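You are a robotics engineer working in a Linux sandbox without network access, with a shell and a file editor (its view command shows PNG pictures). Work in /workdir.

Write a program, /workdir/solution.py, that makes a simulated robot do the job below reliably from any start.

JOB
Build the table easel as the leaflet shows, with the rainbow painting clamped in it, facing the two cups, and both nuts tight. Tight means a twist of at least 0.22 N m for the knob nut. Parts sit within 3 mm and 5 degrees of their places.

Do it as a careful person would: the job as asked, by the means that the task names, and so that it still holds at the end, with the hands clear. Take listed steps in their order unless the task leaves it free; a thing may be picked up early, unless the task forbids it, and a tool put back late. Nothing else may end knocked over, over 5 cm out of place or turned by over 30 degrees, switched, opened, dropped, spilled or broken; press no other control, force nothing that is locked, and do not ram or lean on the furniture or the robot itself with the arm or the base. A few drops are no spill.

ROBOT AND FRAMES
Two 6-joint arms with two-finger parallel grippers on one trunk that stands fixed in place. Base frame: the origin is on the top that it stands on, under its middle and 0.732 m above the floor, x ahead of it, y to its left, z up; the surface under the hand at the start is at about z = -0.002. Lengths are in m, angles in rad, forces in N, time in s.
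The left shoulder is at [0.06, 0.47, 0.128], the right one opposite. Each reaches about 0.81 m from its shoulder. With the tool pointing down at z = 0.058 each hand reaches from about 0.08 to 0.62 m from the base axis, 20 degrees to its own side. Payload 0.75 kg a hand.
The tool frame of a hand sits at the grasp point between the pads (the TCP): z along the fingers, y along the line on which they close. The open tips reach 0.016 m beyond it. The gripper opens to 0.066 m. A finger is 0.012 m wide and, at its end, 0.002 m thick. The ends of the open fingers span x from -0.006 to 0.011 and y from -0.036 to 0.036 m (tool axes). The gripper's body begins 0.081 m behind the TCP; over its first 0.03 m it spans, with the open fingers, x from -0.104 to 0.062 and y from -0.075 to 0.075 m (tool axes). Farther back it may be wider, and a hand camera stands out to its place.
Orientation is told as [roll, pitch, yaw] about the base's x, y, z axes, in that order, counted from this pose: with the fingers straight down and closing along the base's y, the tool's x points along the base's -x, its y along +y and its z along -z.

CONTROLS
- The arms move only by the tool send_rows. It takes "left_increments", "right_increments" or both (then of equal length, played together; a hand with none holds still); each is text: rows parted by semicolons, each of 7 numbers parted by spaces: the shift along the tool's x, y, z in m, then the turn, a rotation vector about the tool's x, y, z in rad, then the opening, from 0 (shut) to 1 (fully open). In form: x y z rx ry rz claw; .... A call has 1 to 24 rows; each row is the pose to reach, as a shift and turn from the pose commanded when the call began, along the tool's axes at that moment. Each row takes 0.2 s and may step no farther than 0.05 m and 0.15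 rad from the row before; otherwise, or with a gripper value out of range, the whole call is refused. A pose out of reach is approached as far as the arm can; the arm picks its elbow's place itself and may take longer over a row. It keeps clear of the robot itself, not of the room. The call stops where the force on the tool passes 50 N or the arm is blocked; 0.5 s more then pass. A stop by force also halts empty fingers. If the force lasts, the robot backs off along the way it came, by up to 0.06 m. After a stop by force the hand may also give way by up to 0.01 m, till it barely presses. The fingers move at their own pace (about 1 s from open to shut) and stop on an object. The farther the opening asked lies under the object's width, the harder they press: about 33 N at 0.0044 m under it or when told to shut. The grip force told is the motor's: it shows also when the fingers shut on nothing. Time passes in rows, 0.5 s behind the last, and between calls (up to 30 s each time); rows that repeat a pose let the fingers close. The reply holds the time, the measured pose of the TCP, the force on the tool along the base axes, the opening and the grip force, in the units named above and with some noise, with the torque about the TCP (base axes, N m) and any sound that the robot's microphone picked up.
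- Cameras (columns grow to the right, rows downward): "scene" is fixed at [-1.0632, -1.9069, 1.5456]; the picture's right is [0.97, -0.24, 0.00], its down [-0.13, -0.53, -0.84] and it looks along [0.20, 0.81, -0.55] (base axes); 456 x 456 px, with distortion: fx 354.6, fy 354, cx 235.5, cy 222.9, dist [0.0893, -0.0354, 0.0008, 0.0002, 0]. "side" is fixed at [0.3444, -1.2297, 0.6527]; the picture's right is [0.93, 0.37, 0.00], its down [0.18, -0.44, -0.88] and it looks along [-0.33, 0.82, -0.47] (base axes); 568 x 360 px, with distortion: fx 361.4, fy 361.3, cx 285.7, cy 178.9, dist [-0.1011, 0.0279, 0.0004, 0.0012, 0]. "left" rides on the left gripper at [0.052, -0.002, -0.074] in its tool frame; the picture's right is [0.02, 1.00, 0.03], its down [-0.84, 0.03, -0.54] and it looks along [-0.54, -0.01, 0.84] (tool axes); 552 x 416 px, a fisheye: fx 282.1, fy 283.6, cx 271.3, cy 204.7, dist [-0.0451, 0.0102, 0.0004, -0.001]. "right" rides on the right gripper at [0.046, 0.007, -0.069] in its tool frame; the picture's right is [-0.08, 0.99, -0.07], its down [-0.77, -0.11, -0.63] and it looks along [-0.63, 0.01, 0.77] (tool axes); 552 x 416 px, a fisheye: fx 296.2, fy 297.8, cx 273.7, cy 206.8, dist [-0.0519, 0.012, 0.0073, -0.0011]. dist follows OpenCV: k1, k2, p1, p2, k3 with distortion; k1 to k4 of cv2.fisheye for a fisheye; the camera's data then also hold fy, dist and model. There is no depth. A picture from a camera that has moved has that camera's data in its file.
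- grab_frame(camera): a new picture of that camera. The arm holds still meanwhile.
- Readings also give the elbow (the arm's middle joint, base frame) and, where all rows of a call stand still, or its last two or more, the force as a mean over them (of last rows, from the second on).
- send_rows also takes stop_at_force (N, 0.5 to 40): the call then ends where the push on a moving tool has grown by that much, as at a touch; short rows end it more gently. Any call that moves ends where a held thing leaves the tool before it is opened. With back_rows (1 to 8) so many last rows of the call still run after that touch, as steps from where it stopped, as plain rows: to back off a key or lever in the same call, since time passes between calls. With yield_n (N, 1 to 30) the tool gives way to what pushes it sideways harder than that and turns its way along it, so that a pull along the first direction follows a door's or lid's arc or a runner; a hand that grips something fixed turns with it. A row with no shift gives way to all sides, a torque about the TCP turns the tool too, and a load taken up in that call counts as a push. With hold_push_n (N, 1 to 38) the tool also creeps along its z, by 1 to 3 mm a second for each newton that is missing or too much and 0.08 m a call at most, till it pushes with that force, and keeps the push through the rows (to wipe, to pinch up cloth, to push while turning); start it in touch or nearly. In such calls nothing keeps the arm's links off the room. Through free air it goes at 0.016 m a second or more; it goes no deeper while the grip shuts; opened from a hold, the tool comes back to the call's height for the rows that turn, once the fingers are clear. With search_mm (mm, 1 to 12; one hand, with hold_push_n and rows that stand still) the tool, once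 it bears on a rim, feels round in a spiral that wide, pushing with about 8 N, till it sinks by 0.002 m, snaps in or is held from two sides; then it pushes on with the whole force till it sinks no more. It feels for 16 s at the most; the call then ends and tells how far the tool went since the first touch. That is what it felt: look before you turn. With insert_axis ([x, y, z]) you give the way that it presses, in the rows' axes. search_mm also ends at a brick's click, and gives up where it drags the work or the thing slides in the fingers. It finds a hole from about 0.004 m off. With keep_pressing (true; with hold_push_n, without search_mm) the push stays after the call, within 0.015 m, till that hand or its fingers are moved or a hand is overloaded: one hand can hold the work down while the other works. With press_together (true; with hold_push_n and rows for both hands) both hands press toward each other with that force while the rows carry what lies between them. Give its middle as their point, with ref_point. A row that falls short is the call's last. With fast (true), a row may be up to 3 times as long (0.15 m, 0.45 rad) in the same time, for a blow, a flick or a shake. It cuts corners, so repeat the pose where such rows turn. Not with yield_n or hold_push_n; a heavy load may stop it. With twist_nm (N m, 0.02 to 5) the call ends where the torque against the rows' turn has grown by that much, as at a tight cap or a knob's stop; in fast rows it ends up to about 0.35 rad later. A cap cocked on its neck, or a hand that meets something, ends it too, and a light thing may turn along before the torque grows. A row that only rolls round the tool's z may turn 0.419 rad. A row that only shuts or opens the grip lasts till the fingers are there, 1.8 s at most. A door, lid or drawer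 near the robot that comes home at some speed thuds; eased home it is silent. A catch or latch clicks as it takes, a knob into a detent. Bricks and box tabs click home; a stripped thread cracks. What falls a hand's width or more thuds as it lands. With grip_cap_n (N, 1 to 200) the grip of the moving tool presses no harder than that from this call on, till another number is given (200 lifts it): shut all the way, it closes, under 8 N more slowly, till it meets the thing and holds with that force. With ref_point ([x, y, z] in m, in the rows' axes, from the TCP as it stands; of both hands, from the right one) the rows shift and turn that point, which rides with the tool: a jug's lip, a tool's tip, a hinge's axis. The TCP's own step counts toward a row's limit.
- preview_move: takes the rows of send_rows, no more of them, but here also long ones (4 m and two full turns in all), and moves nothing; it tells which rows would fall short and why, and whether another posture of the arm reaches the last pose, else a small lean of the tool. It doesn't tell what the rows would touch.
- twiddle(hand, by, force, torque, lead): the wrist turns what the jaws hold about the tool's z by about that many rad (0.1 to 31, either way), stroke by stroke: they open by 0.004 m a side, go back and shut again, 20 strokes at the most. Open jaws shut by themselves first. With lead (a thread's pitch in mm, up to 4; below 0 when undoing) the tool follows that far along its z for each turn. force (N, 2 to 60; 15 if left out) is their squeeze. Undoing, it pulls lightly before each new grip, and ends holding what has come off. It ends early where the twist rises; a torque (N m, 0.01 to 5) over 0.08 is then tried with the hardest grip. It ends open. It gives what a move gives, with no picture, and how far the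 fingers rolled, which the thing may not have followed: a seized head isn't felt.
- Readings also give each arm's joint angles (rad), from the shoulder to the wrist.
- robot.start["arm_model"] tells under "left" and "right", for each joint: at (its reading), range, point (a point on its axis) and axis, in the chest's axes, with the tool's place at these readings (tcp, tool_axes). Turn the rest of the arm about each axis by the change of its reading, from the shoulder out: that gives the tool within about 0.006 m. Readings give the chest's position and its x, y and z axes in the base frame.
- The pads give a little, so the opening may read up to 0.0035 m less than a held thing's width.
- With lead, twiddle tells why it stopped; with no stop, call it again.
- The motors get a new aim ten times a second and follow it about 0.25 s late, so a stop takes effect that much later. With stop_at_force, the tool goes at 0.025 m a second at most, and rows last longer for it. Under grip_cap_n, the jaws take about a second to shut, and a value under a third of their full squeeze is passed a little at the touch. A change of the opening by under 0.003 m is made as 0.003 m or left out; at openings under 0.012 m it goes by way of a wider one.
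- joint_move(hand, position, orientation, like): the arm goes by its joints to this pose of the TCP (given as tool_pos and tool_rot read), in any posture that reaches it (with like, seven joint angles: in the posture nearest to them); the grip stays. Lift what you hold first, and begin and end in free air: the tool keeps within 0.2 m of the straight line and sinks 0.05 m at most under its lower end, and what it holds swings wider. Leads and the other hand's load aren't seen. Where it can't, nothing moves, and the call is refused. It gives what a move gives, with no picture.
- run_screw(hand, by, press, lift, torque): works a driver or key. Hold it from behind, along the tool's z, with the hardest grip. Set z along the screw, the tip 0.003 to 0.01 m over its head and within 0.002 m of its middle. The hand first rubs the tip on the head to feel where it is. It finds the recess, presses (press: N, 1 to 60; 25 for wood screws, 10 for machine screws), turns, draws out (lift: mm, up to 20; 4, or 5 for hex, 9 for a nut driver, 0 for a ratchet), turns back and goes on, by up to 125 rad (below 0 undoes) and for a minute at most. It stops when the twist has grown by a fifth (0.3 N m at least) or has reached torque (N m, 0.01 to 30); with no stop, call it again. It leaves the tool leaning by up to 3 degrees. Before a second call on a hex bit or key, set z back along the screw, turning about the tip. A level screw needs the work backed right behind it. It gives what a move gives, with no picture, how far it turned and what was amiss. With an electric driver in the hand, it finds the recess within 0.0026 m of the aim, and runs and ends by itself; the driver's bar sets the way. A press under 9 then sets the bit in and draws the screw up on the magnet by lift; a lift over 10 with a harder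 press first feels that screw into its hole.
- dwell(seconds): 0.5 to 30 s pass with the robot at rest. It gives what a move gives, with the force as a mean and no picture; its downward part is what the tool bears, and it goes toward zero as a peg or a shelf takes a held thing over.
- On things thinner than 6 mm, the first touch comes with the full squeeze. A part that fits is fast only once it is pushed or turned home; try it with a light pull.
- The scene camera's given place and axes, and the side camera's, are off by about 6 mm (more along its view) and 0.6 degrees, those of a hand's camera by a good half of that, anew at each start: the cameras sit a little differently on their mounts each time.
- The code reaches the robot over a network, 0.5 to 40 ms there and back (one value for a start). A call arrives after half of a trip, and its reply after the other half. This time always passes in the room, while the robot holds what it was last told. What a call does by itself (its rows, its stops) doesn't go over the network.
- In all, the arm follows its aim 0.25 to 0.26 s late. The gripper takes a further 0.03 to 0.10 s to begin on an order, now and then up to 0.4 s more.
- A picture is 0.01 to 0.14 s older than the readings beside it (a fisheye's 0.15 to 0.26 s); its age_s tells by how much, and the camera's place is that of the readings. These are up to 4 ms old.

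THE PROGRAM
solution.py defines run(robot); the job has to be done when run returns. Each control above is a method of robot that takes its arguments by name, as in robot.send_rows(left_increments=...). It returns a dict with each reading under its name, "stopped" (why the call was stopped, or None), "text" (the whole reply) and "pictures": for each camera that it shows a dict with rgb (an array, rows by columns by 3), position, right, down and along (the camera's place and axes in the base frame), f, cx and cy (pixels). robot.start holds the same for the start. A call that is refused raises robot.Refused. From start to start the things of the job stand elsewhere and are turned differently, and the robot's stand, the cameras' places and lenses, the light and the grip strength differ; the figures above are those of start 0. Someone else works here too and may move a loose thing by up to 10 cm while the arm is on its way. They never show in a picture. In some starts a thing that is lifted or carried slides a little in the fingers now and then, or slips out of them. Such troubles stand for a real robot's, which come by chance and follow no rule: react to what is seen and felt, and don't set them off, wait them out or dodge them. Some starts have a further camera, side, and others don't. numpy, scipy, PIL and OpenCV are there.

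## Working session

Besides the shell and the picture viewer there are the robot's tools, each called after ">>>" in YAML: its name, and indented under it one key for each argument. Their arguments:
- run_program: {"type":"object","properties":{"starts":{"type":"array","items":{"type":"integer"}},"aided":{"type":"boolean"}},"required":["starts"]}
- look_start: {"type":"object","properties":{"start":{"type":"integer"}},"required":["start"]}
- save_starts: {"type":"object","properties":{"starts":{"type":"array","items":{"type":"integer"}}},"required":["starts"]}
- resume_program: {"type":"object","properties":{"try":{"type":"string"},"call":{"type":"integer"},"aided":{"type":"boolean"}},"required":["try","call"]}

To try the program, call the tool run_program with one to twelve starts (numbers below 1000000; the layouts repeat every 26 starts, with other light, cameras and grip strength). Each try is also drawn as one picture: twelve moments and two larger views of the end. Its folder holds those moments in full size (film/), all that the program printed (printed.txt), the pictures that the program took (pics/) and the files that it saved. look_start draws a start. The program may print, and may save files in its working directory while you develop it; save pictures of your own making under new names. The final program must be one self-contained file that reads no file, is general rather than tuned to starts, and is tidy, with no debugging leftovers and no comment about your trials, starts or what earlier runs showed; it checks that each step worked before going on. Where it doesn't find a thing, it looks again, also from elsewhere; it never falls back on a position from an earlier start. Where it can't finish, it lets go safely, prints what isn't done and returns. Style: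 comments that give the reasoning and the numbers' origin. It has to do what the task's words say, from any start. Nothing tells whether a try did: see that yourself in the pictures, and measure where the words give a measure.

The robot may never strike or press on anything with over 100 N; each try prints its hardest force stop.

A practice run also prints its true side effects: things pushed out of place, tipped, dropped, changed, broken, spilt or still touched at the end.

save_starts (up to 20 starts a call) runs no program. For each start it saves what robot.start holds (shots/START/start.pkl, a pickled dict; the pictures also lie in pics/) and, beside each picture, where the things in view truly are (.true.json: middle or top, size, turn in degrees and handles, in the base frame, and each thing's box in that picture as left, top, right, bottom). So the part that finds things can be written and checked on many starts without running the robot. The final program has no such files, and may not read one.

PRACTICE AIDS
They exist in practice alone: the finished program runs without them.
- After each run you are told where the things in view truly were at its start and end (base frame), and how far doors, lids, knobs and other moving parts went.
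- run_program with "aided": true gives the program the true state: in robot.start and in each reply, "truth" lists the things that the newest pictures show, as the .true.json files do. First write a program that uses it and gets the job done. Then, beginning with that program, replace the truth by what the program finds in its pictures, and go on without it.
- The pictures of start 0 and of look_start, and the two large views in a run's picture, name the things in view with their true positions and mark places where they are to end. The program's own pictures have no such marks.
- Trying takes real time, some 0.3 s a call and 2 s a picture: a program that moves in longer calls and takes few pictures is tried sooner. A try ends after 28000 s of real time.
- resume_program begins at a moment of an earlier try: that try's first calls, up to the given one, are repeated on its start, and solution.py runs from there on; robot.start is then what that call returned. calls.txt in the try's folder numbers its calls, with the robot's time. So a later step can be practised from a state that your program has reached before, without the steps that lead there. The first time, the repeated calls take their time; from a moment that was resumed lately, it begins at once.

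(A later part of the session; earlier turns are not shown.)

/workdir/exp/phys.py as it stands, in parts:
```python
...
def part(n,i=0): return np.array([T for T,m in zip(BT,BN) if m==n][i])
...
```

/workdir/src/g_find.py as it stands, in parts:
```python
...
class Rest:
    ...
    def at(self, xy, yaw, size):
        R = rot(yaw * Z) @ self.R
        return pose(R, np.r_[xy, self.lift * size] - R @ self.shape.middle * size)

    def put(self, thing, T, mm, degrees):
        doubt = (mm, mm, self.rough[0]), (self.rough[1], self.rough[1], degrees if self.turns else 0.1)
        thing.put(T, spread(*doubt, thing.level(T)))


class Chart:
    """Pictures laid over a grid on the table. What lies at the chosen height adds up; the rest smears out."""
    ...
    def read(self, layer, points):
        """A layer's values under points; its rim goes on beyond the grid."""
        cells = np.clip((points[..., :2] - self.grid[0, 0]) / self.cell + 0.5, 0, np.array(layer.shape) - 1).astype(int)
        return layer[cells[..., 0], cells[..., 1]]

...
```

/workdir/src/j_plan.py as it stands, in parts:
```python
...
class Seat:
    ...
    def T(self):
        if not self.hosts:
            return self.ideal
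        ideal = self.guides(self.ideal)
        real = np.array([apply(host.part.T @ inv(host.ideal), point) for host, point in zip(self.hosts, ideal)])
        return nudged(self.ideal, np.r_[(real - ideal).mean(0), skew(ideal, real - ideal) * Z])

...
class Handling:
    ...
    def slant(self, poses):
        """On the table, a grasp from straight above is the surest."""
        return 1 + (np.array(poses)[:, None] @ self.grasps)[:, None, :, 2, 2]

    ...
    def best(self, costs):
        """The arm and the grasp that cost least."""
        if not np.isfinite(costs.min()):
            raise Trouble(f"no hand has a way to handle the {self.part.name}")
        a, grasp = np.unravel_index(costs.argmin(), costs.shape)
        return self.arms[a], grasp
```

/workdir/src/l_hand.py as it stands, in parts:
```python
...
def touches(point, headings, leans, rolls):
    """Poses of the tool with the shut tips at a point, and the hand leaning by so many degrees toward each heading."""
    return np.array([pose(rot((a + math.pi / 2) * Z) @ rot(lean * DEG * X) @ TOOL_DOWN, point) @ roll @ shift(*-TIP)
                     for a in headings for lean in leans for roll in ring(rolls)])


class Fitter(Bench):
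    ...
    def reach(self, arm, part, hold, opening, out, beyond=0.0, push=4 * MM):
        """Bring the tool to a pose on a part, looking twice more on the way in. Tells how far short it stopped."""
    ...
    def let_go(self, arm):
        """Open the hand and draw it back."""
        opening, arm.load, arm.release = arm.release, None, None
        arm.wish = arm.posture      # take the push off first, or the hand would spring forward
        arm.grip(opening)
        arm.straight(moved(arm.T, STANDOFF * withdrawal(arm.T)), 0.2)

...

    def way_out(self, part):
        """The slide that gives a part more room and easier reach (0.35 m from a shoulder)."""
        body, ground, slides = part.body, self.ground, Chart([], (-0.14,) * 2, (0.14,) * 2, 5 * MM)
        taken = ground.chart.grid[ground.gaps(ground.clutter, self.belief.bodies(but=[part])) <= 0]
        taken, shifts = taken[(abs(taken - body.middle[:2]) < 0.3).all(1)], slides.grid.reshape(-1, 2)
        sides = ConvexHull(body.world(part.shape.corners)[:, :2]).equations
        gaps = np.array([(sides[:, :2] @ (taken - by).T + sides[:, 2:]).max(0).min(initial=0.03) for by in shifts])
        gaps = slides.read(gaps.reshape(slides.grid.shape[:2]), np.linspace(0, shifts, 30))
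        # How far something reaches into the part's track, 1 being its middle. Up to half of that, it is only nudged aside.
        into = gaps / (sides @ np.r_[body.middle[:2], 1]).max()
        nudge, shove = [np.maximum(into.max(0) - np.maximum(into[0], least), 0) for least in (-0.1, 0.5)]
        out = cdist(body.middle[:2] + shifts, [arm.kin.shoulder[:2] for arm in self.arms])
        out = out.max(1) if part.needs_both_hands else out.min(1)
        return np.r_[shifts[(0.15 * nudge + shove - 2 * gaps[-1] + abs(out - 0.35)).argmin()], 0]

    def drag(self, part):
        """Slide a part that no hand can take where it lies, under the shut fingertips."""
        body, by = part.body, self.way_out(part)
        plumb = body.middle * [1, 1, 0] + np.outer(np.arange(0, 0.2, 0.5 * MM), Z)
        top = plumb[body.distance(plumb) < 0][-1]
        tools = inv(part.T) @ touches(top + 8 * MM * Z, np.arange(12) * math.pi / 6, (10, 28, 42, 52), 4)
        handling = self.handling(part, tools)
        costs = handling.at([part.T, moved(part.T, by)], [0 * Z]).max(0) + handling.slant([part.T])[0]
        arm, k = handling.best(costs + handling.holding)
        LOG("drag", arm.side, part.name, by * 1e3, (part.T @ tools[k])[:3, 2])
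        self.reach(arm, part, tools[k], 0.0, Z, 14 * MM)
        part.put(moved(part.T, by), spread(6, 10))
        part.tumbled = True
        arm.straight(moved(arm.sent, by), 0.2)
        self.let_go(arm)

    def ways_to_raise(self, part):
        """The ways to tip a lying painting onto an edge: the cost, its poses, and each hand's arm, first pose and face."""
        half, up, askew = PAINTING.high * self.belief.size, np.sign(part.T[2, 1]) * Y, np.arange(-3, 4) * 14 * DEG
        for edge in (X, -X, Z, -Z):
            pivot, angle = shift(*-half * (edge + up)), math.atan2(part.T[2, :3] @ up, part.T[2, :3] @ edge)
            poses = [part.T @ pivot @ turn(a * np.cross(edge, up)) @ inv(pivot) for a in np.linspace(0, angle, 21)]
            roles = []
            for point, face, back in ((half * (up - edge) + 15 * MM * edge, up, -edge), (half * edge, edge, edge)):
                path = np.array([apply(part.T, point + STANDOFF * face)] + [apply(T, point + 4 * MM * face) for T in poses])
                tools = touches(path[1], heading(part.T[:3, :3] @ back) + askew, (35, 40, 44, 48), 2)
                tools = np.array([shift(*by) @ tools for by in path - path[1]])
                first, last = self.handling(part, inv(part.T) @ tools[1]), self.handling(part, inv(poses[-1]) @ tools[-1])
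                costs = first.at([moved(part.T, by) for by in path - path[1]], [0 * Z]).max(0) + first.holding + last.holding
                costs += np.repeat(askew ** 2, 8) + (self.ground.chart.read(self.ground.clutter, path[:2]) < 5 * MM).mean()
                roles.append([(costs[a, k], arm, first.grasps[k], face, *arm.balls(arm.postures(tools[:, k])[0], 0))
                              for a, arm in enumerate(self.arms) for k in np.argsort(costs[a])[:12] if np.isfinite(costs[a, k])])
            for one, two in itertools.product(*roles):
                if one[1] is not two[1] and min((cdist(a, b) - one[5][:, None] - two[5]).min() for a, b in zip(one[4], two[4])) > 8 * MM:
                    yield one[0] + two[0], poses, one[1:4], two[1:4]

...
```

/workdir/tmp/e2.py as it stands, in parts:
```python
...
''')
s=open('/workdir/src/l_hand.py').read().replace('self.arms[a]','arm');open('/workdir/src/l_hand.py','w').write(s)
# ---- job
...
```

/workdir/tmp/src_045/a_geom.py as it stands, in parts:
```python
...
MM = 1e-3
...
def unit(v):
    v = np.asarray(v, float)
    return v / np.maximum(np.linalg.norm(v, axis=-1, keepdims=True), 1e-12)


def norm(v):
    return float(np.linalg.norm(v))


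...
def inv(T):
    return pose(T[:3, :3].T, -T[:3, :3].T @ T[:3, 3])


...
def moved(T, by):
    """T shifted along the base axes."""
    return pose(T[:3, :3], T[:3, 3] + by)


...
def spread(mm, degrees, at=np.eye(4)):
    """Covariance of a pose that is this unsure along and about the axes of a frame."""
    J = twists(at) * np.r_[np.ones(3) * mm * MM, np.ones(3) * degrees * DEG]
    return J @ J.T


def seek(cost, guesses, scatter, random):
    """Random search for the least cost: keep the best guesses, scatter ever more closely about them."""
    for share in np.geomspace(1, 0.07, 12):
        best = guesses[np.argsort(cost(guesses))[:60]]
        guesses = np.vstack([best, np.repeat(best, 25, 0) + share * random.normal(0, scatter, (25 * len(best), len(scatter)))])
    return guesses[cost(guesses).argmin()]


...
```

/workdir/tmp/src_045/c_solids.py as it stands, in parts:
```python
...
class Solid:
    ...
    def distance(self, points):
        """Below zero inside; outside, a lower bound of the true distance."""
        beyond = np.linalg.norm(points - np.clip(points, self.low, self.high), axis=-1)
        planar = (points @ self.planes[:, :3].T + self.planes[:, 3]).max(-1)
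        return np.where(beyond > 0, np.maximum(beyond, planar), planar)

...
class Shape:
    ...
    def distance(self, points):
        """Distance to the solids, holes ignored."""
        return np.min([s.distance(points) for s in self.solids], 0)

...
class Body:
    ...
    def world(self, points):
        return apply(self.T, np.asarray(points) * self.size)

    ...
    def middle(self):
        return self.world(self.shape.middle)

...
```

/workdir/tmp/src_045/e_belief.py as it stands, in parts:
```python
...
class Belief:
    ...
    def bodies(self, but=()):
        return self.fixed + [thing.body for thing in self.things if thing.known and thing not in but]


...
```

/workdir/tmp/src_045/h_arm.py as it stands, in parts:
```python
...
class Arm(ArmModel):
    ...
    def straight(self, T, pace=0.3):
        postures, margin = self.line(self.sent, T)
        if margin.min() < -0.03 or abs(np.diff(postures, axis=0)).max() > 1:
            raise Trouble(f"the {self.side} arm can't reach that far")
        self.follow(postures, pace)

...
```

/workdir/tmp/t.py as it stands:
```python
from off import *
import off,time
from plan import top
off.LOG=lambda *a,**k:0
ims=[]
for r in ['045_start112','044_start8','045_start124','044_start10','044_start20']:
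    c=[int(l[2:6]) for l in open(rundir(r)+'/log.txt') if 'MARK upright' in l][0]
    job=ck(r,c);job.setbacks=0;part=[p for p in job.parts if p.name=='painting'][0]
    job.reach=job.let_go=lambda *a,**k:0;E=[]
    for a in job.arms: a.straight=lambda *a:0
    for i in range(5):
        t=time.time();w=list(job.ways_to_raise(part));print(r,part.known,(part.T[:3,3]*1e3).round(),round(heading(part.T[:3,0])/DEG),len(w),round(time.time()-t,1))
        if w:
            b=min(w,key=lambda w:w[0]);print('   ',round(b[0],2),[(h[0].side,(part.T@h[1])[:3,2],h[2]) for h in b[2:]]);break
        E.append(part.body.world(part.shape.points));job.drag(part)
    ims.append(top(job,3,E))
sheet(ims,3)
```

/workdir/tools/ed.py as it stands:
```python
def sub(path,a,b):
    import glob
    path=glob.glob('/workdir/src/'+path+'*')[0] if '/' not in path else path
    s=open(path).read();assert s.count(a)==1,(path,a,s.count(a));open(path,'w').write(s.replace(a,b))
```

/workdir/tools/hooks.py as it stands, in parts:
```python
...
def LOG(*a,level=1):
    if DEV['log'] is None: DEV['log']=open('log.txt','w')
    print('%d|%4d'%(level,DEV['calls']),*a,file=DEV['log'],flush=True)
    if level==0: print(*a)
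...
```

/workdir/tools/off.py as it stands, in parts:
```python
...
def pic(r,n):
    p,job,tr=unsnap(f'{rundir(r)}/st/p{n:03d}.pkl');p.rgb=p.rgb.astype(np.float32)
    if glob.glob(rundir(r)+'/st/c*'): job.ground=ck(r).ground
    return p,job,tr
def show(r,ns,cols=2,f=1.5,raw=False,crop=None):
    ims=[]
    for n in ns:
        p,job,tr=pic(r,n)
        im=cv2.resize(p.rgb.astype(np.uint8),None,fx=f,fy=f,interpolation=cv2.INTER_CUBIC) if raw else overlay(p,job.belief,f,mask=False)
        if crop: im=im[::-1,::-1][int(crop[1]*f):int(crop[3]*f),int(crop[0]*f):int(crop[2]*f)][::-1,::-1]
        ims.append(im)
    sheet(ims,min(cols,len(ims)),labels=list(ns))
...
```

View /workdir/tmp/a.png

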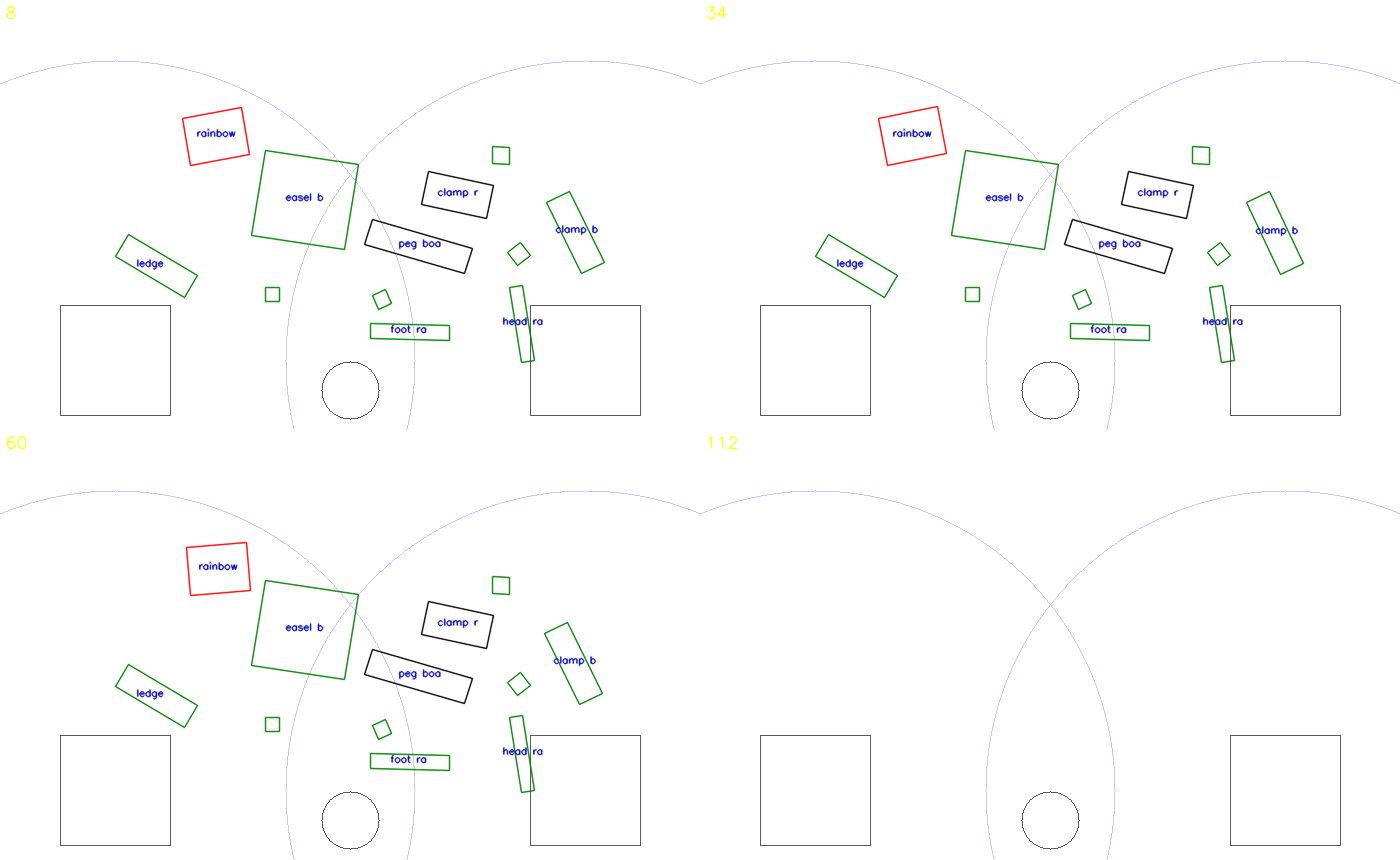

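```bash
cd /workdir && grep -n "painting" runs/045_start112/log.txt | head -12 | cut -c1-160; ls runs/045_start112/pics | head -5; cat > tmp/t4.py <<'EOF'
from off import *
ims=[]
import glob
r='045_start112'
n=0
for i in range(0,70):
    try: s=pic(r,i)
    except Exception as e: continue
    p=s[0] if isinstance(s,tuple) else s
    print(i,type(s)); break
EOF
tools/py tmp/t4.py; sed -n 1,60p tools/off.py
```

```text
71:2|  40 painting cand 0.79 [510. 273.   9.] 102 0.93
72:2|  40 painting cand 0.64 [ 357. -668.    9.] 61 0.39
73:2|  40 painting cand 0.61 [ 377. -630.    9.] 57 0.52
74:2|  40 painting cand 0.59 [ 58. 642.   9.] 85 0.42
75:2|  40 painting cand 0.32 [403. 340.   9.] 89 0.01
76:2|  40 painting cand 0.32 [330. 385.   9.] -96 0.02
77:2|  40 painting cand 0.32 [405. 380.   9.] 85 0.02
78:2|  40 painting cand 0.31 [ 357. -665.    9.] 61 0.02
79:2|  40 painting cand 0.31 [ 370. -690.    9.] 146 0.07
131:2|  46   fit painting 0.1 125 0.79 2.2
132:2|  46   fit painting 3 128 0.75 1.2
141:2|  49   fit painting 0.1 64 0.95 0.5
000_left.json
000_left.png
000_right.json
000_right.png
000_scene.json
1 <class 'tuple'>
"""Offline access to dev runs: from off import *; job=ck('016_start9',151); show('016_start9',[43,44])"""
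import sys,glob,os;sys.path.insert(0,'/workdir/tools')
exec(open('/workdir/tools/dev.py').read())
Job.only=lambda *a:0
class Fake:
    Refused=Exception
    def preview_move(s,**k): return {'text':''}
DEV={'robot':Fake()}
def rundir(r): return sorted(glob.glob(f'/workdir/runs/{r}*'))[-1]
def unsnap(path):
    class U(pickle.Unpickler):
        def persistent_load(s,k): return eval(k)
    return U(open(path,'rb')).load()
def ck(r,n=None): return unsnap(f'{rundir(r)}/st/c{n:04d}.pkl' if n else sorted(glob.glob(rundir(r)+'/st/c*'))[-1])[0]
def pic(r,n):
    p,job,tr=unsnap(f'{rundir(r)}/st/p{n:03d}.pkl');p.rgb=p.rgb.astype(np.float32)
    if glob.glob(rundir(r)+'/st/c*'): job.ground=ck(r).ground
    return p,job,tr
def show(r,ns,cols=2,f=1.5,raw=False,crop=None):
    ims=[]
    for n in ns:
        p,job,tr=pic(r,n)
        im=cv2.resize(p.rgb.astype(np.uint8),None,fx=f,fy=f,interpolation=cv2.INTER_CUBIC) if raw else overlay(p,job.belief,f,mask=False)
        if crop: im=im[::-1,::-1][int(crop[1]*f):int(crop[3]*f),int(crop[0]*f):int(crop[2]*f)][::-1,::-1]
        ims.append(im)
    sheet(ims,min(cols,len(ims)),labels=list(ns))
if __name__=='__main__':
    a=sys.argv;show(a[1],eval('list(%s)'%a[2]) if 'range' in a[2] else [int(x) for x in a[2].split(',')],**eval('dict(%s)'%(a[3] if len(a)>3 else '')))
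```

```bash
cd /workdir && sed -n 128,145p runs/045_start112/log.txt | cut -c1-120; cat > tmp/t4.py <<'EOF'
from off import *
r='045_start112';L=[]
for i in range(1,60):
    try: p,job,tr=pic(r,i)
    except Exception as e: continue
    t=np.array([.5,.24,0]);d=t-p.eye
    L.append((norm(d)/max(unit(d)@p.T[:3,2],.01)**3 if hasattr(p,'T') else norm(d),i))
L.sort();print(L[:6])
show(r,[i for _,i in L[:4]],2,1.3,raw=True)
EOF
tools/py tmp/t4.py
```

```text
2|  46   fit base 0.1 586 0.88 2.0
2|  46   fit ledge 0.1 230 0.95 0.8
2|  46   fit upright 0.1 42 0.81 0.5
2|  46   fit painting 0.1 125 0.79 2.2
2|  46   fit painting 3 128 0.75 1.2
2|  46   fit nut 0.1 56 0.99 1.0
1|  49 PIC 21 left
2|  49   fit base 0.1 665 0.8 1.5
2|  49   fit base 3 660 0.75 0.8
2|  49   fit clamp bar 0.1 33 0.85 0.5
2|  49   fit upright 0.1 79 0.78 0.8
2|  49   fit upright 3 82 0.65 1.3
2|  49   fit foot rail 0.1 70 0.95 0.6
2|  49   fit painting 0.1 64 0.95 0.5
2|  49   fit head rail 0.1 92 0.98 0.5
2|  49   fit nut 0.1 36 0.99 0.3
2|  49   fit cup 0.1 34 0.95 0.6
2|  49   fit cup 0.1 34 0.99 0.4
[(0.12322899813701634, 22), (0.1670746715017056, 42), (0.1676812991146622, 43), (0.18071672478517622, 47), (0.18084910727378856, 46), (0.19163444304844957, 48)]
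```

View /workdir/tmp/a.png

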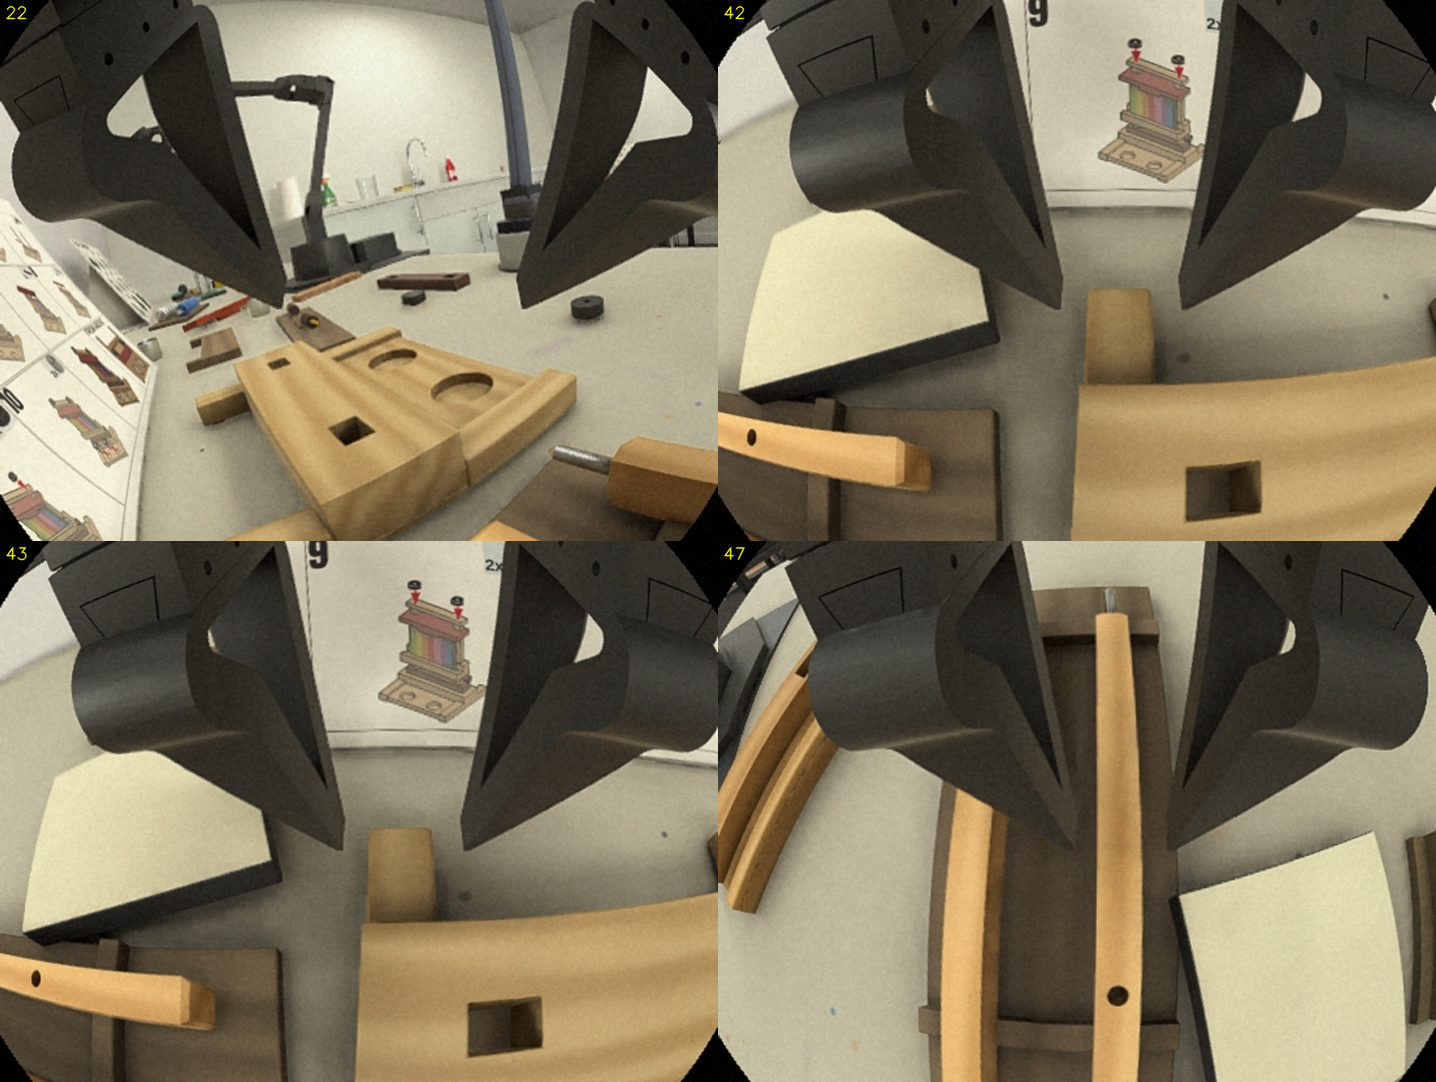

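```bash
cd /workdir && grep -n "def seek" -A16 src/*.py && cat > tmp/e.py <<'EOF'
from ed import sub
import re
s=open('src/l_hand.py').read()
a=s.index('    def way_out');b=s.index('    def ways_to_raise')
new='''    def way_out(self, part):
        """The slide that gives a part more room and easier reach (0.35 m from a shoulder), as the ends of its two legs."""
        body, ground, slides = part.body, self.ground, Chart([], (-0.2,) * 2, (0.2,) * 2, 5 * MM)
        sides = ConvexHull(body.world(part.shape.corners)[:, :2]).equations

        def outside(cells):
            return (sides[:, :2] @ cells.T + sides[:, 2:]).max(0)

        def cost(legs):
            bend, end = legs[:, :2], legs[:, 2:]
            along = slides.read(gaps, np.r_[np.linspace(0, bend, 20), np.linspace(bend, end, 30)])
            # How far something reaches into the part's track, 1 being its middle. Up to 0.6, it is only nudged aside.
            into = along / outside(body.middle[None, :2])
            nudge, shove = [np.maximum(into.max(0) - np.maximum(into[0], least), 0) for least in (-0.1, 0.6)]
            out = cdist(body.middle[:2] + end, [arm.kin.shoulder[:2] for arm in self.arms])
            out = out.max(1) if part.needs_both_hands else out.min(1)
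            length = np.hypot(*bend.T) + np.hypot(*(end - bend).T)
            return 0.15 * nudge + shove - 2 * along[-1] + abs(out - 0.35) + 0.1 * length + 2 * np.maximum(length - 0.2, 0)

        taken = ground.chart.grid[ground.gaps(ground.clutter, self.belief.bodies(but=[part])) <= 0]
        taken = taken[(outside(taken) > 10 * MM) & (outside(taken) < 0.25)]      # right beside it lies its own shadow
        gaps = np.array([[outside(taken - by).min(initial=0.03) for by in row] for row in slides.grid])
        legs = seek(cost, self.random.normal(0, [0.04, 0.04, 0.1, 0.1], (20000, 4)), [0.01] * 4, self.random)
        return np.c_[legs.reshape(2, 2), [0, 0]]

    def drag(self, part):
        """Slide a part that no hand can take where it lies, under the shut fingertips."""
        body, legs = part.body, self.way_out(part)
        plumb = body.middle * [1, 1, 0] + np.outer(np.arange(0, 0.2, 0.5 * MM), Z)
        top = plumb[body.distance(plumb) < 0][-1]
        tools = inv(part.T) @ touches(top + 8 * MM * Z, np.arange(12) * math.pi / 6, (10, 28, 42, 52), 4)
        handling = self.handling(part, tools)
        costs = handling.at([moved(part.T, by) for by in (0 * Z, *legs)], [0 * Z]).max(0) + handling.slant([part.T])[0]
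        arm, k = handling.best(costs + handling.holding)
        LOG("drag", arm.side, part.name, legs.ravel() * 1e3, (part.T @ tools[k])[:3, 2])
        self.reach(arm, part, tools[k], 0.0, Z, 14 * MM)
        part.put(moved(part.T, legs[-1]), spread(6, 10))
        part.tumbled = True
        for T in [moved(arm.sent, by) for by in legs]:
            arm.straight(T, 0.2)
        self.let_go(arm)

'''
open('src/l_hand.py','w').write(s[:a]+new+s[b:])
EOF
tools/py tmp/e.py && sed -i 's/^off.LOG=lambda \*a,\*\*k:0/off.LOG=lambda *a,**k:print("   ",a[1],a[3].round()) if a[0]=="drag" else 0/' tmp/t.py && time tools/py tmp/t.py
```

```text
src/a_geom.py:114:def seek(cost, guesses, scatter, random):
src/a_geom.py-115-    """Random search for the least cost: keep the best guesses, scatter ever more closely about them."""
src/a_geom.py-116-    for share in np.geomspace(1, 0.07, 12):
src/a_geom.py-117-        best = guesses[np.argsort(cost(guesses))[:60]]
src/a_geom.py-118-        guesses = np.vstack([best, np.repeat(best, 25, 0) + share * random.normal(0, scatter, (25 * len(best), len(scatter)))])
src/a_geom.py-119-    return guesses[cost(guesses).argmin()]
src/a_geom.py-120-
src/a_geom.py-121-
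src/a_geom.py-122-TOOL_DOWN = np.diag([-1.0, 1.0, -1.0])   # the pose that roll, pitch and yaw count from
src/a_geom.py-123-
src/a_geom.py-124-
src/a_geom.py-125-def from_rpy(rpy):
src/a_geom.py-126-    return Rotation.from_euler("xyz", rpy).as_matrix() @ TOOL_DOWN
src/a_geom.py-127-
src/a_geom.py-128-
src/a_geom.py-129-def to_rpy(T):
src/a_geom.py-130-    R = T[:3, :3] @ TOOL_DOWN
045_start112 True [507. 272.  11.] 101 0 1.2
    left [ -20.  -93.    0.  -88. -173.    0.]
045_start112 True [420.  99.  11.] 101 6 1.7
    0.99 [('right', array([ 0.03,  0.64, -0.77]), array([0., 1., 0.])), ('left', array([ 0.24, -0.52, -0.82]), array([1., 0., 0.]))]
044_start8 True [508. 270.  12.] 100 0 1.2
    left [ -15.  -92.    0.  -83. -174.    0.]
044_start8 True [425.  96.  12.] 100 3 1.6
    0.99 [('right', array([ 0.04,  0.64, -0.77]), array([0., 1., 0.])), ('left', array([ 0.23, -0.52, -0.82]), array([1., 0., 0.]))]
045_start124 True [460. 262.   8.] 117 0 1.5
    left [ -23.  -12.    0. -182.  -82.    0.]
045_start124 True [277. 179.   8.] 117 102 2.8
    0.51 [('right', array([ 0.57,  0.29, -0.77]), array([0., 1., 0.])), ('left', array([-0.57, -0.29, -0.77]), array([0., 0., 1.]))]
044_start10 True [415. 207.  13.] 92 72 1.8
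    0.6 [('right', array([ 0.15,  0.73, -0.67]), array([0., 1., 0.])), ('left', array([ 0.03, -0.74, -0.67]), array([1., 0., 0.]))]
044_start20 True [464. 261.   8.] 113 0 1.5
    left [ -66.  -41.    0.  -72. -163.    0.]
044_start20 True [391.  97.   8.] 113 4 1.6
    1.6 [('right', array([-0.11,  0.63, -0.77]), array([0., 1., 0.])), ('left', array([ 0.09, -0.57, -0.82]), array([1., 0., 0.]))]
real	0m18.345s
user	0m18.025s
sys	0m0.248s
```

View /workdir/tmp/a.png

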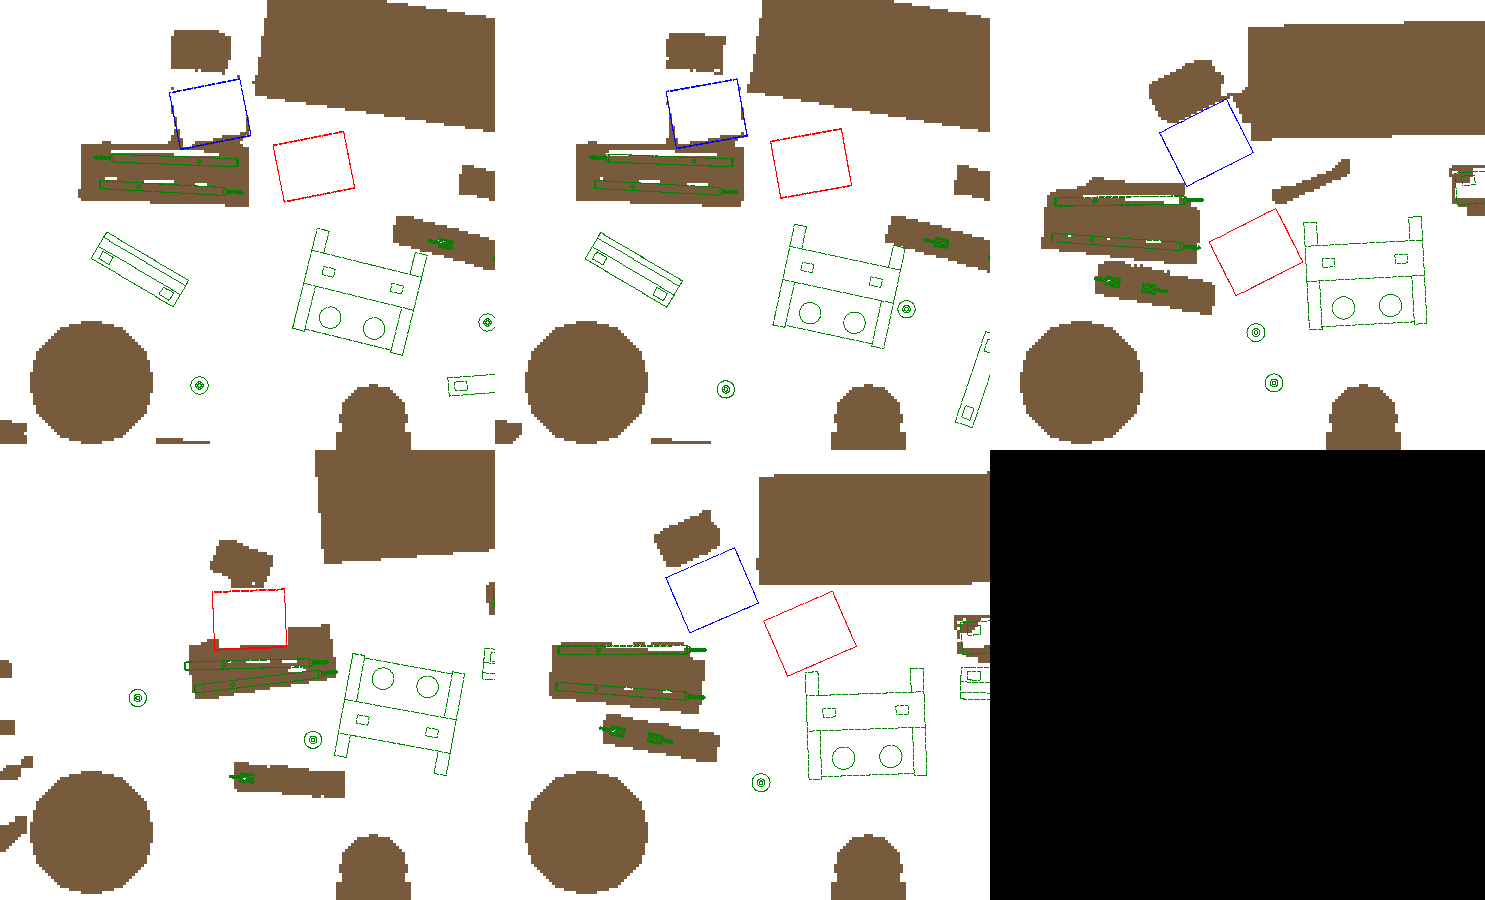

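```bash
cd /workdir && cat exp/j1.py exp/j7.py tools/hooks.py; cat src/h_arm.py
```

```text
def run(robot):
    job=begin(robot)
    try:
        job.work();mark('end');print([n for n,_ in job.plan][:1],DEV['calls'])
    except Exception: LOG(traceback.format_exc()[-500:],level=0)
    flush_pic()
# fetch one kind only (chosen by the truth), after as little as needed
def only(job,name):
    seats=job.steps[name]
    for s in seats: s.hosts=()
    if name=='nut': job.parts.remove(min([p for p in job.parts if p.name=='nut'],key=lambda p:abs(p.T[1,3]))) if sum(p.name=='nut' for p in job.parts)>1 else 0
    arm,seat=job.fetch(seats);job.carry(arm,seat)
    if name=='painting': job.check_face(arm)
    arm.picture();print('holding',TR(name))
def run(robot):
    job=begin(robot)
    try:
        if not RESUME:
            name='painting' if [t for t in TR('paint') if t[2]>40] else 'nut' if [t for t in TR('nut') if norm(np.array(t[0][:2])-[.06,.47])<.15] else 'clamp bar'
            job.plan=job.plan[:3 if name=='painting' else 2]+[(name,partial(job.only,name))]
        job.work();mark('end');print([n for n,_ in job.plan][:1],DEV['calls'])
    except Exception: LOG(traceback.format_exc()[-500:],level=0)
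    flush_pic()
Job.only=only
# ---- development hooks (not part of the final program)
import resource,pickle,os,sys,time,traceback,io
np.set_printoptions(precision=2,suppress=True,linewidth=200)
DEV=dict(calls=0,pic=0,t0=time.time(),log=None,truth={},pending=None,clock=0)
def LOG(*a,level=1):
    if DEV['log'] is None: DEV['log']=open('log.txt','w')
    print('%d|%4d'%(level,DEV['calls']),*a,file=DEV['log'],flush=True)
    if level==0: print(*a)
class Proxy:
    def __init__(s,r): s.r=r;s.start=r.start;s.Refused=r.Refused
    def __getattr__(s,n):
        def f(**k):
            DEV['calls']+=1;o=getattr(s.r,n)(**k);DEV['reply']=o if 'left_width' in o else DEV.get('reply');DEV['clock']=o.get('clock',DEV['clock'])
            if n=='grab_frame': DEV['truth']=o.get('truth') or []
            elif n!='preview_move':
                x=[l for l in o['text'].split('\n') if 'joints allow' not in l and not l.startswith(('left_','right_','chest','clock','truth','stops so far')) and l.strip()]
                if x: LOG('SAID',n,x,o['stopped'])
            return o
        return f
def _globals():
    G={id(v):k for k,v in globals().items() if isinstance(v,Shape)};G.update({id(v):'KINDS[%r]'%k for k,v in KINDS.items()});return G
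def snapshot(obj,path):
    G=_globals()
    class P(pickle.Pickler):
        def persistent_id(s,o):
            if isinstance(o,Proxy): return 'DEV["robot"]'
            if isinstance(o,type) and globals().get(o.__name__) is o: return o.__name__
            return G.get(id(o))
    P(open(path,'wb')).dump(obj)
def unsnap(path):
    class U(pickle.Unpickler):
        def persistent_load(s,k): return eval(k)
    return U(open(path,'rb')).load()
def flush_pic():
    """Save the last picture with the state after it was used."""
    if DEV['pending']:
        n,p,tr=DEV['pending'];DEV['pending']=None;job=DEV['job'];rgb,g=p.rgb,job.ground
        p=copy.copy(p);p.rgb,job.ground=rgb.astype(np.uint8),None
        for k in('sight','tones','ink','edges'): vars(p).pop(k,None)
        snapshot((p,job,tr),'st/p%03d.pkl'%n);job.ground=g
_pic,_call=Arm.picture,Arm.call
def picture(s):
    flush_pic();p=_pic(s);DEV['pic']+=1;LOG('PIC',DEV['pic'],s.side);DEV['pending']=(DEV['pic'],p,DEV['truth']);return p
def call(s,*a,**k): flush_pic();return _call(s,*a,**k)
Arm.picture,Arm.call=picture,call
def mark(name):
    job=DEV['job'];flush_pic();job.ground.chart.pictures=[]
    snapshot((job,DEV['calls'],DEV['pic']),'st/c%04d.pkl'%DEV['calls']);LOG('MARK',name,'real',round(time.time()-DEV['t0']),'cpu',round(time.process_time()),'clock',DEV['clock'],'rss',resource.getrusage(0).ru_maxrss//1024)
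def begin(robot):
    os.makedirs('st',exist_ok=True);DEV['robot']=Proxy(robot);DEV['reply']=robot.start
    if RESUME and robot.start.get('clock',1)>0: DEV['job'],DEV['calls'],DEV['pic']=min(map(unsnap,RESUME),key=lambda s:sum(norm(a.q-a.kin.from_reading(robot.start[a.side+'_joint angles'])) for a in s[0].arms))
    else: DEV['job']=Job(DEV['robot'])
    return DEV['job']
RESUME=None
MARK=mark
NAMES={'base':'easel base','peg':'ledge peg','painting':'rainbow painting','nut':'knob nut','cup':'steel cup'}
def TRUE(seat):
    """True offset (easel axes, mm) of the seat's part from its place, and its tilt, where the truth shows it."""
    for t in DEV['truth']:
        if t['name']=='easel base': DEV['base']=t
    b=DEV.get('base');c=[t for t in DEV['truth'] if t['name']==NAMES.get(seat.kind.name,seat.kind.name)]
    if not b or not c: return ''
    s=b['size'][0]/.2;R=rot(b['yaw']*DEG*Z);o=[((np.array(t['centre'])-b['centre'])@R+BASE.middle*s-apply(seat.local,seat.kind.shape.middle)*s)*1e3 for t in c]
    k=np.argmin([norm(v) for v in o]);return 'TRUE %s tilt %s'%(o[k].round(1),c[k].get('tilt'))

# Tries run side by side in little memory: one at a time does the survey's large computation.
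import fcntl,ctypes
_choose,_view=choose,Bench.view
def choose(thing,c,pictures,**k):
    if len(pictures)>10 and not DEV.get('lock'): DEV['lock']=open('/workdir/tmp/lock%d'%(os.getpid()%2),'w');fcntl.flock(DEV['lock'],fcntl.LOCK_EX)
    return _choose(thing,c,pictures,**k)
def view(s,*a,**k):
    if DEV.get('lock'):
        flush_pic()
        for p in s.ground.chart.pictures: vars(p).clear()
        Picture.likeness.cache_clear();Picture.edge_distance.cache_clear();DEV.pop('lock').close()
    ctypes.CDLL('libc.so.6').malloc_trim(0);return _view(s,*a,**k)
Bench.view=view

def TR(name): return [(t['centre'],t['yaw'],t.get('tilt')) for t in DEV['reply'].get('truth') or [] if name in t['name']]


# ----------------------------------------------------------------------------
# Driving an arm
# ----------------------------------------------------------------------------

class Trouble(Exception):
    """A step didn't go as meant."""


OPEN = 66 * MM
# How far each joint comes to rest short of its command, in rad: by friction, and by weight
# (a steady part, and a part per m of lever). Fitted to readings against commands.
FRICTION = np.array([5.5, 9, 8.3, 3, 2.5, 7]) / 1000
DROOP = np.array([[0, -10.5, 16, 0, -2, 0], [0, 63, -13, 117, 102, 0]]) / 1000


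class Arm(ArmModel):
    """All poses and postures given to an Arm are true ones; it works out what to tell the motors."""

    def __init__(self, robot, belief, side):
        super().__init__(belief, robot.start, side)
        self.robot, self.other, self.load, self.opening = robot, None, None, OPEN
        self.lead, self.squeeze = np.zeros(6), 0.0
        self.release = None       # while the fingers are at a part: the opening that frees them
        self.lose_aim()

    def order(self, q):
        return q - self.error(q) - DROOP[0] - DROOP[1] * self.levers(q) + self.lead + self.trim

    @property
    def sent(self):
        """Where the tool would be if nothing held it back."""
        return self.root @ self.kin.forward(self.wish)

    def lose_aim(self):
        """Rows count from the last commanded pose, which isn't told: after a stop it is about the measured one."""
        self.wish, self.trim = self.posture, np.zeros(6)
        self.aim, self.aim_known = self.kin.forward(self.q), False

    def regain_aim(self):
        if not self.aim_known:
            self.lose_aim()
            self.aim = self.kin.forward(self.order(self.wish))
            self.call("joint_move", hand=self.side, position=self.aim[:3, 3].tolist(), orientation=to_rpy(self.aim),
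                      like=self.kin.to_reading(self.order(self.wish)))
            self.aim_known = True

    def call(self, control, **arguments):
        try:
            reply = getattr(self.robot, control)(**arguments)
        except self.robot.Refused as refusal:
            raise Trouble(f"{control} was refused: {refusal}") from None
        for arm in (self, self.other):
            arm.q = arm.kin.from_reading(reply[arm.side + "_joint angles"])
            arm.width, arm.squeeze = reply[arm.side + "_width"], reply[arm.side + "_grasp_force"]
        stopped = reply["stopped"] or "out of reach" * ("out of reach" in reply["text"])
        if stopped:
            self.lose_aim()
        if self.load and self.width < 2 * MM:
            part, self.load = self.load, None
            part.fall()
            raise Trouble(f"the {part.name} slipped out of the {self.side} hand")
        if stopped and not ("twist_nm" in arguments and ("torque grew" in stopped or "left the tool" in stopped)):
            raise Trouble(f"the {self.side} arm was stopped: {stopped}")
        return reply

    def play(self, postures, **options):
        """One row for each posture, or more where a step would be too long for a row."""
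        aims = [self.aim]
        for q in postures:
            self.lead, self.wish = np.clip(self.lead + 3 * (q - self.wish), -FRICTION, FRICTION), q
            last, aim = aims[-1], self.kin.forward(self.order(q))
            n = 1 + int(max(norm(gap(last, aim)[:3]) / 0.049, norm(gap(last, aim)[3:]) / 0.148))
            aims += [between(last, aim, (i + 1) / n) for i in range(n)]
        for some in np.array_split(aims[1:], math.ceil(len(aims[1:]) / 21)):
            rows, self.aim = self.rows(some, self.opening), some[-1]
            self.call("send_rows", **rows, **options)

    def rows(self, aims, opening):
        rows, turned = [], np.zeros(3)
        for T in inv(self.aim) @ aims:
            # Past a half turn, the rotation vector has to go on growing instead of flipping.
            turned = min(rotvec(T), rotvec(T) - 2 * math.pi * unit(rotvec(T)), key=lambda vector: norm(vector - turned))
            rows.append(" ".join(f"{value:.6f}" for value in (*T[:3, 3], *turned, opening / OPEN)))
        return {self.side + "_increments": "; ".join(rows)}

    def allowed(self, q, opening):
        """Will the robot let the hand come here, with 4 mm to spare toward its own foot?"""
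        T = self.kin.forward(q - self.error(q))
        if not -0.06 < self.kin.elbow_room(T) < 0:
            return self.kin.elbow_room(T) >= 0
        way = list(self.kin.forward(np.linspace(self.q, q, 9)[1:-1]))
        way += [T, moved(T, 4 * MM * unit(self.kin.shoulder * [1, 1, 0] - T[:3, 3]))]
        return f" {len(way)} (row" not in self.robot.preview_move(**self.rows(way, opening))["text"]      # it lists the short rows

    def follow(self, postures, pace=1.0):
        """Through these postures, easing in and out; a pace of 1 is 0.2 m or 0.65 rad a second."""
        ends = [self.wish, *postures]
        path = np.vstack([np.linspace(a, b, 2 + int(norm(b - a) / 0.01)) for a, b in zip(ends, ends[1:])])
        T = self.kin.forward(path)
        turns = Rotation.from_matrix(T[1:, :3, :3] @ T[:-1, :3, :3].transpose(0, 2, 1)).magnitude()
        rows = np.r_[0, np.cumsum(np.maximum(np.linalg.norm(np.diff(T[:, :3, 3], axis=0), axis=1) / 0.04, turns / 0.13))]
        count = np.arange(int(rows[-1] / pace) + 3)
        share = np.cumsum(np.minimum(np.minimum(count, count[::-1]) + 1, 3))
        picked = np.array([np.interp(share / share[-1] * rows[-1], rows, joint) for joint in path.T]).T
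        # The last row is repeated so that the arm is at rest for a picture, which is 0.26 s old.
        self.play([*picked, picked[-1]])

    def line(self, start, end):
        steps = np.linspace(0, 1, 2 + int(norm(gap(start, end)[:3]) / 0.01 + norm(gap(start, end)[3:]) / 0.1))
        return self.postures(np.array([between(start, end, t) for t in steps]))

    def straight(self, T, pace=0.3):
        postures, margin = self.line(self.sent, T)
        if margin.min() < -0.03 or abs(np.diff(postures, axis=0)).max() > 1:
            raise Trouble(f"the {self.side} arm can't reach that far")
        self.follow(postures, pace)

    def grip(self, opening, **options):
        self.opening = min(opening, OPEN)
        self.play([self.wish] * 2, **options)

    def shut(self, force=200):
        self.grip(0, grip_cap_n=force)

    def roll(self, angle, **options):
        """Turn the last joint alone; such rows may be 0.419 rad long."""
        aims = [self.aim @ turn(a * Z) for a in np.linspace(0, angle, 2 + int(abs(angle) / 0.4))[1:]]
        rows, self.aim, self.wish = self.rows(aims, self.opening), aims[-1], self.wish + angle * np.eye(6)[5]
        return self.call("send_rows", **rows, **options)

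    def miss(self, T, points, way):
        """How far points of the tool are from where T would put them: across a direction, and along it."""
        off = apply(T, points) - apply(self.T, points)
        return np.linalg.norm(off - np.outer(off @ way, way), axis=1).max(), abs(off @ way).max()

    def settle(self, T, way, points, within):
        """Come to rest at T, arriving along a direction, with these points of the tool that near their line.

        Small corrections vanish in the joints' friction. So the same short approach is repeated, in which
        every joint moves, and its end is corrected by what the last one missed.
        """
        for attempt in range(10):
            q = self.postures(T)[0]
            for distance in np.array([15, 20, 26, 34]) * MM:
                back = self.postures(moved(T, -distance * way))[0] - q
                back = np.copysign(np.maximum(abs(back), 0.012 + 2 * FRICTION), back)
                if min((apply(T, points) - apply(self.root @ self.kin.forward(q + back), points)) @ way) > 10 * MM:
                    break
            self.play([(self.wish + q + back) / 2] + [q + back * share for share in (1, 1, 0.55, 0.25, 0.08, 0, 0)])
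            across, along = self.miss(T, points, way)
            if across < within * (1 + 0.1 * attempt) and along < 2 * MM:
                break
            self.trim = self.trim + (q - self.posture) * max(0.5, 0.9 ** (1 + 2 * attempt))
            if gap(T, self.root @ self.kin.forward(q + self.trim))[:3] @ way > 10 * MM:
                self.trim = np.zeros(6)
                self.play([q + back] * 2)
                raise Trouble(f"something is in the {self.side} hand's way")
        LOG("settle", attempt + 1, round(across * 1e3, 1), round(along * 1e3, 1))

    def glide(self, start, way, distance, step, push=5 * MM):
        """Go on along the line from start, correcting sideways after each step. Tells how far along it got.

        The arm is a spring of about 1.5 N a mm. It is blocked where its command leads by push and the last
        5 mm of that have hardly moved it: friction alone makes it trail, but not stand.
        """
        sent, trace = gap(start, self.sent)[:3] @ way, []
        while True:
            gone = gap(start, self.T)[:3] @ way
            trace.append((sent, gone))
            stands = len(trace) > 1 and gone - np.interp(sent - 5 * MM, *zip(*trace)) < 1.5 * MM
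            if gone > distance - 0.6 * MM or sent - gone > (push if stands else push + 5 * MM):
                return gone
            self.trim = self.trim + 0.5 * (self.postures(moved(start, way * gone))[0] - self.posture)
            more = np.clip(distance - gone, 1.5 * MM, step if sent - gone < 3 * MM else 2 * MM)
            rows = sent + more * np.linspace(0, 1, 2 + int(more / (3 * MM)))[1:]
            self.play(self.postures(np.array([moved(start, way * row) for row in rows]))[0])
            sent += more
            LOG("  glide", round(sent * 1e3, 1), (gap(start, self.T) * 1e3).round(1), DEV['reply'][self.side + '_contact_force'], level=2)

    def picture(self):
        data = self.robot.grab_frame(camera=self.side)["pictures"][self.side]
        centres, radii = self.other.balls(self.other.posture, self.other.width)
        return Picture(data, self, (centres[0], radii)).locate()

    def above(self, inward, reach=0.25, height=0.29, tilt=0, roll=0):
        """A posture with the hand high and pointing down, turned so many degrees toward the other arm."""
        R = rot(-np.sign(self.kin.shoulder[1]) * inward * DEG * Z)
        T = pose(R @ rot(-tilt * DEG * Y) @ TOOL_DOWN @ rot(roll * DEG * Z), self.kin.shoulder * [1, 1, 0] + R @ [reach, 0, height])
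        return self.kin.solve(T)[0]
```

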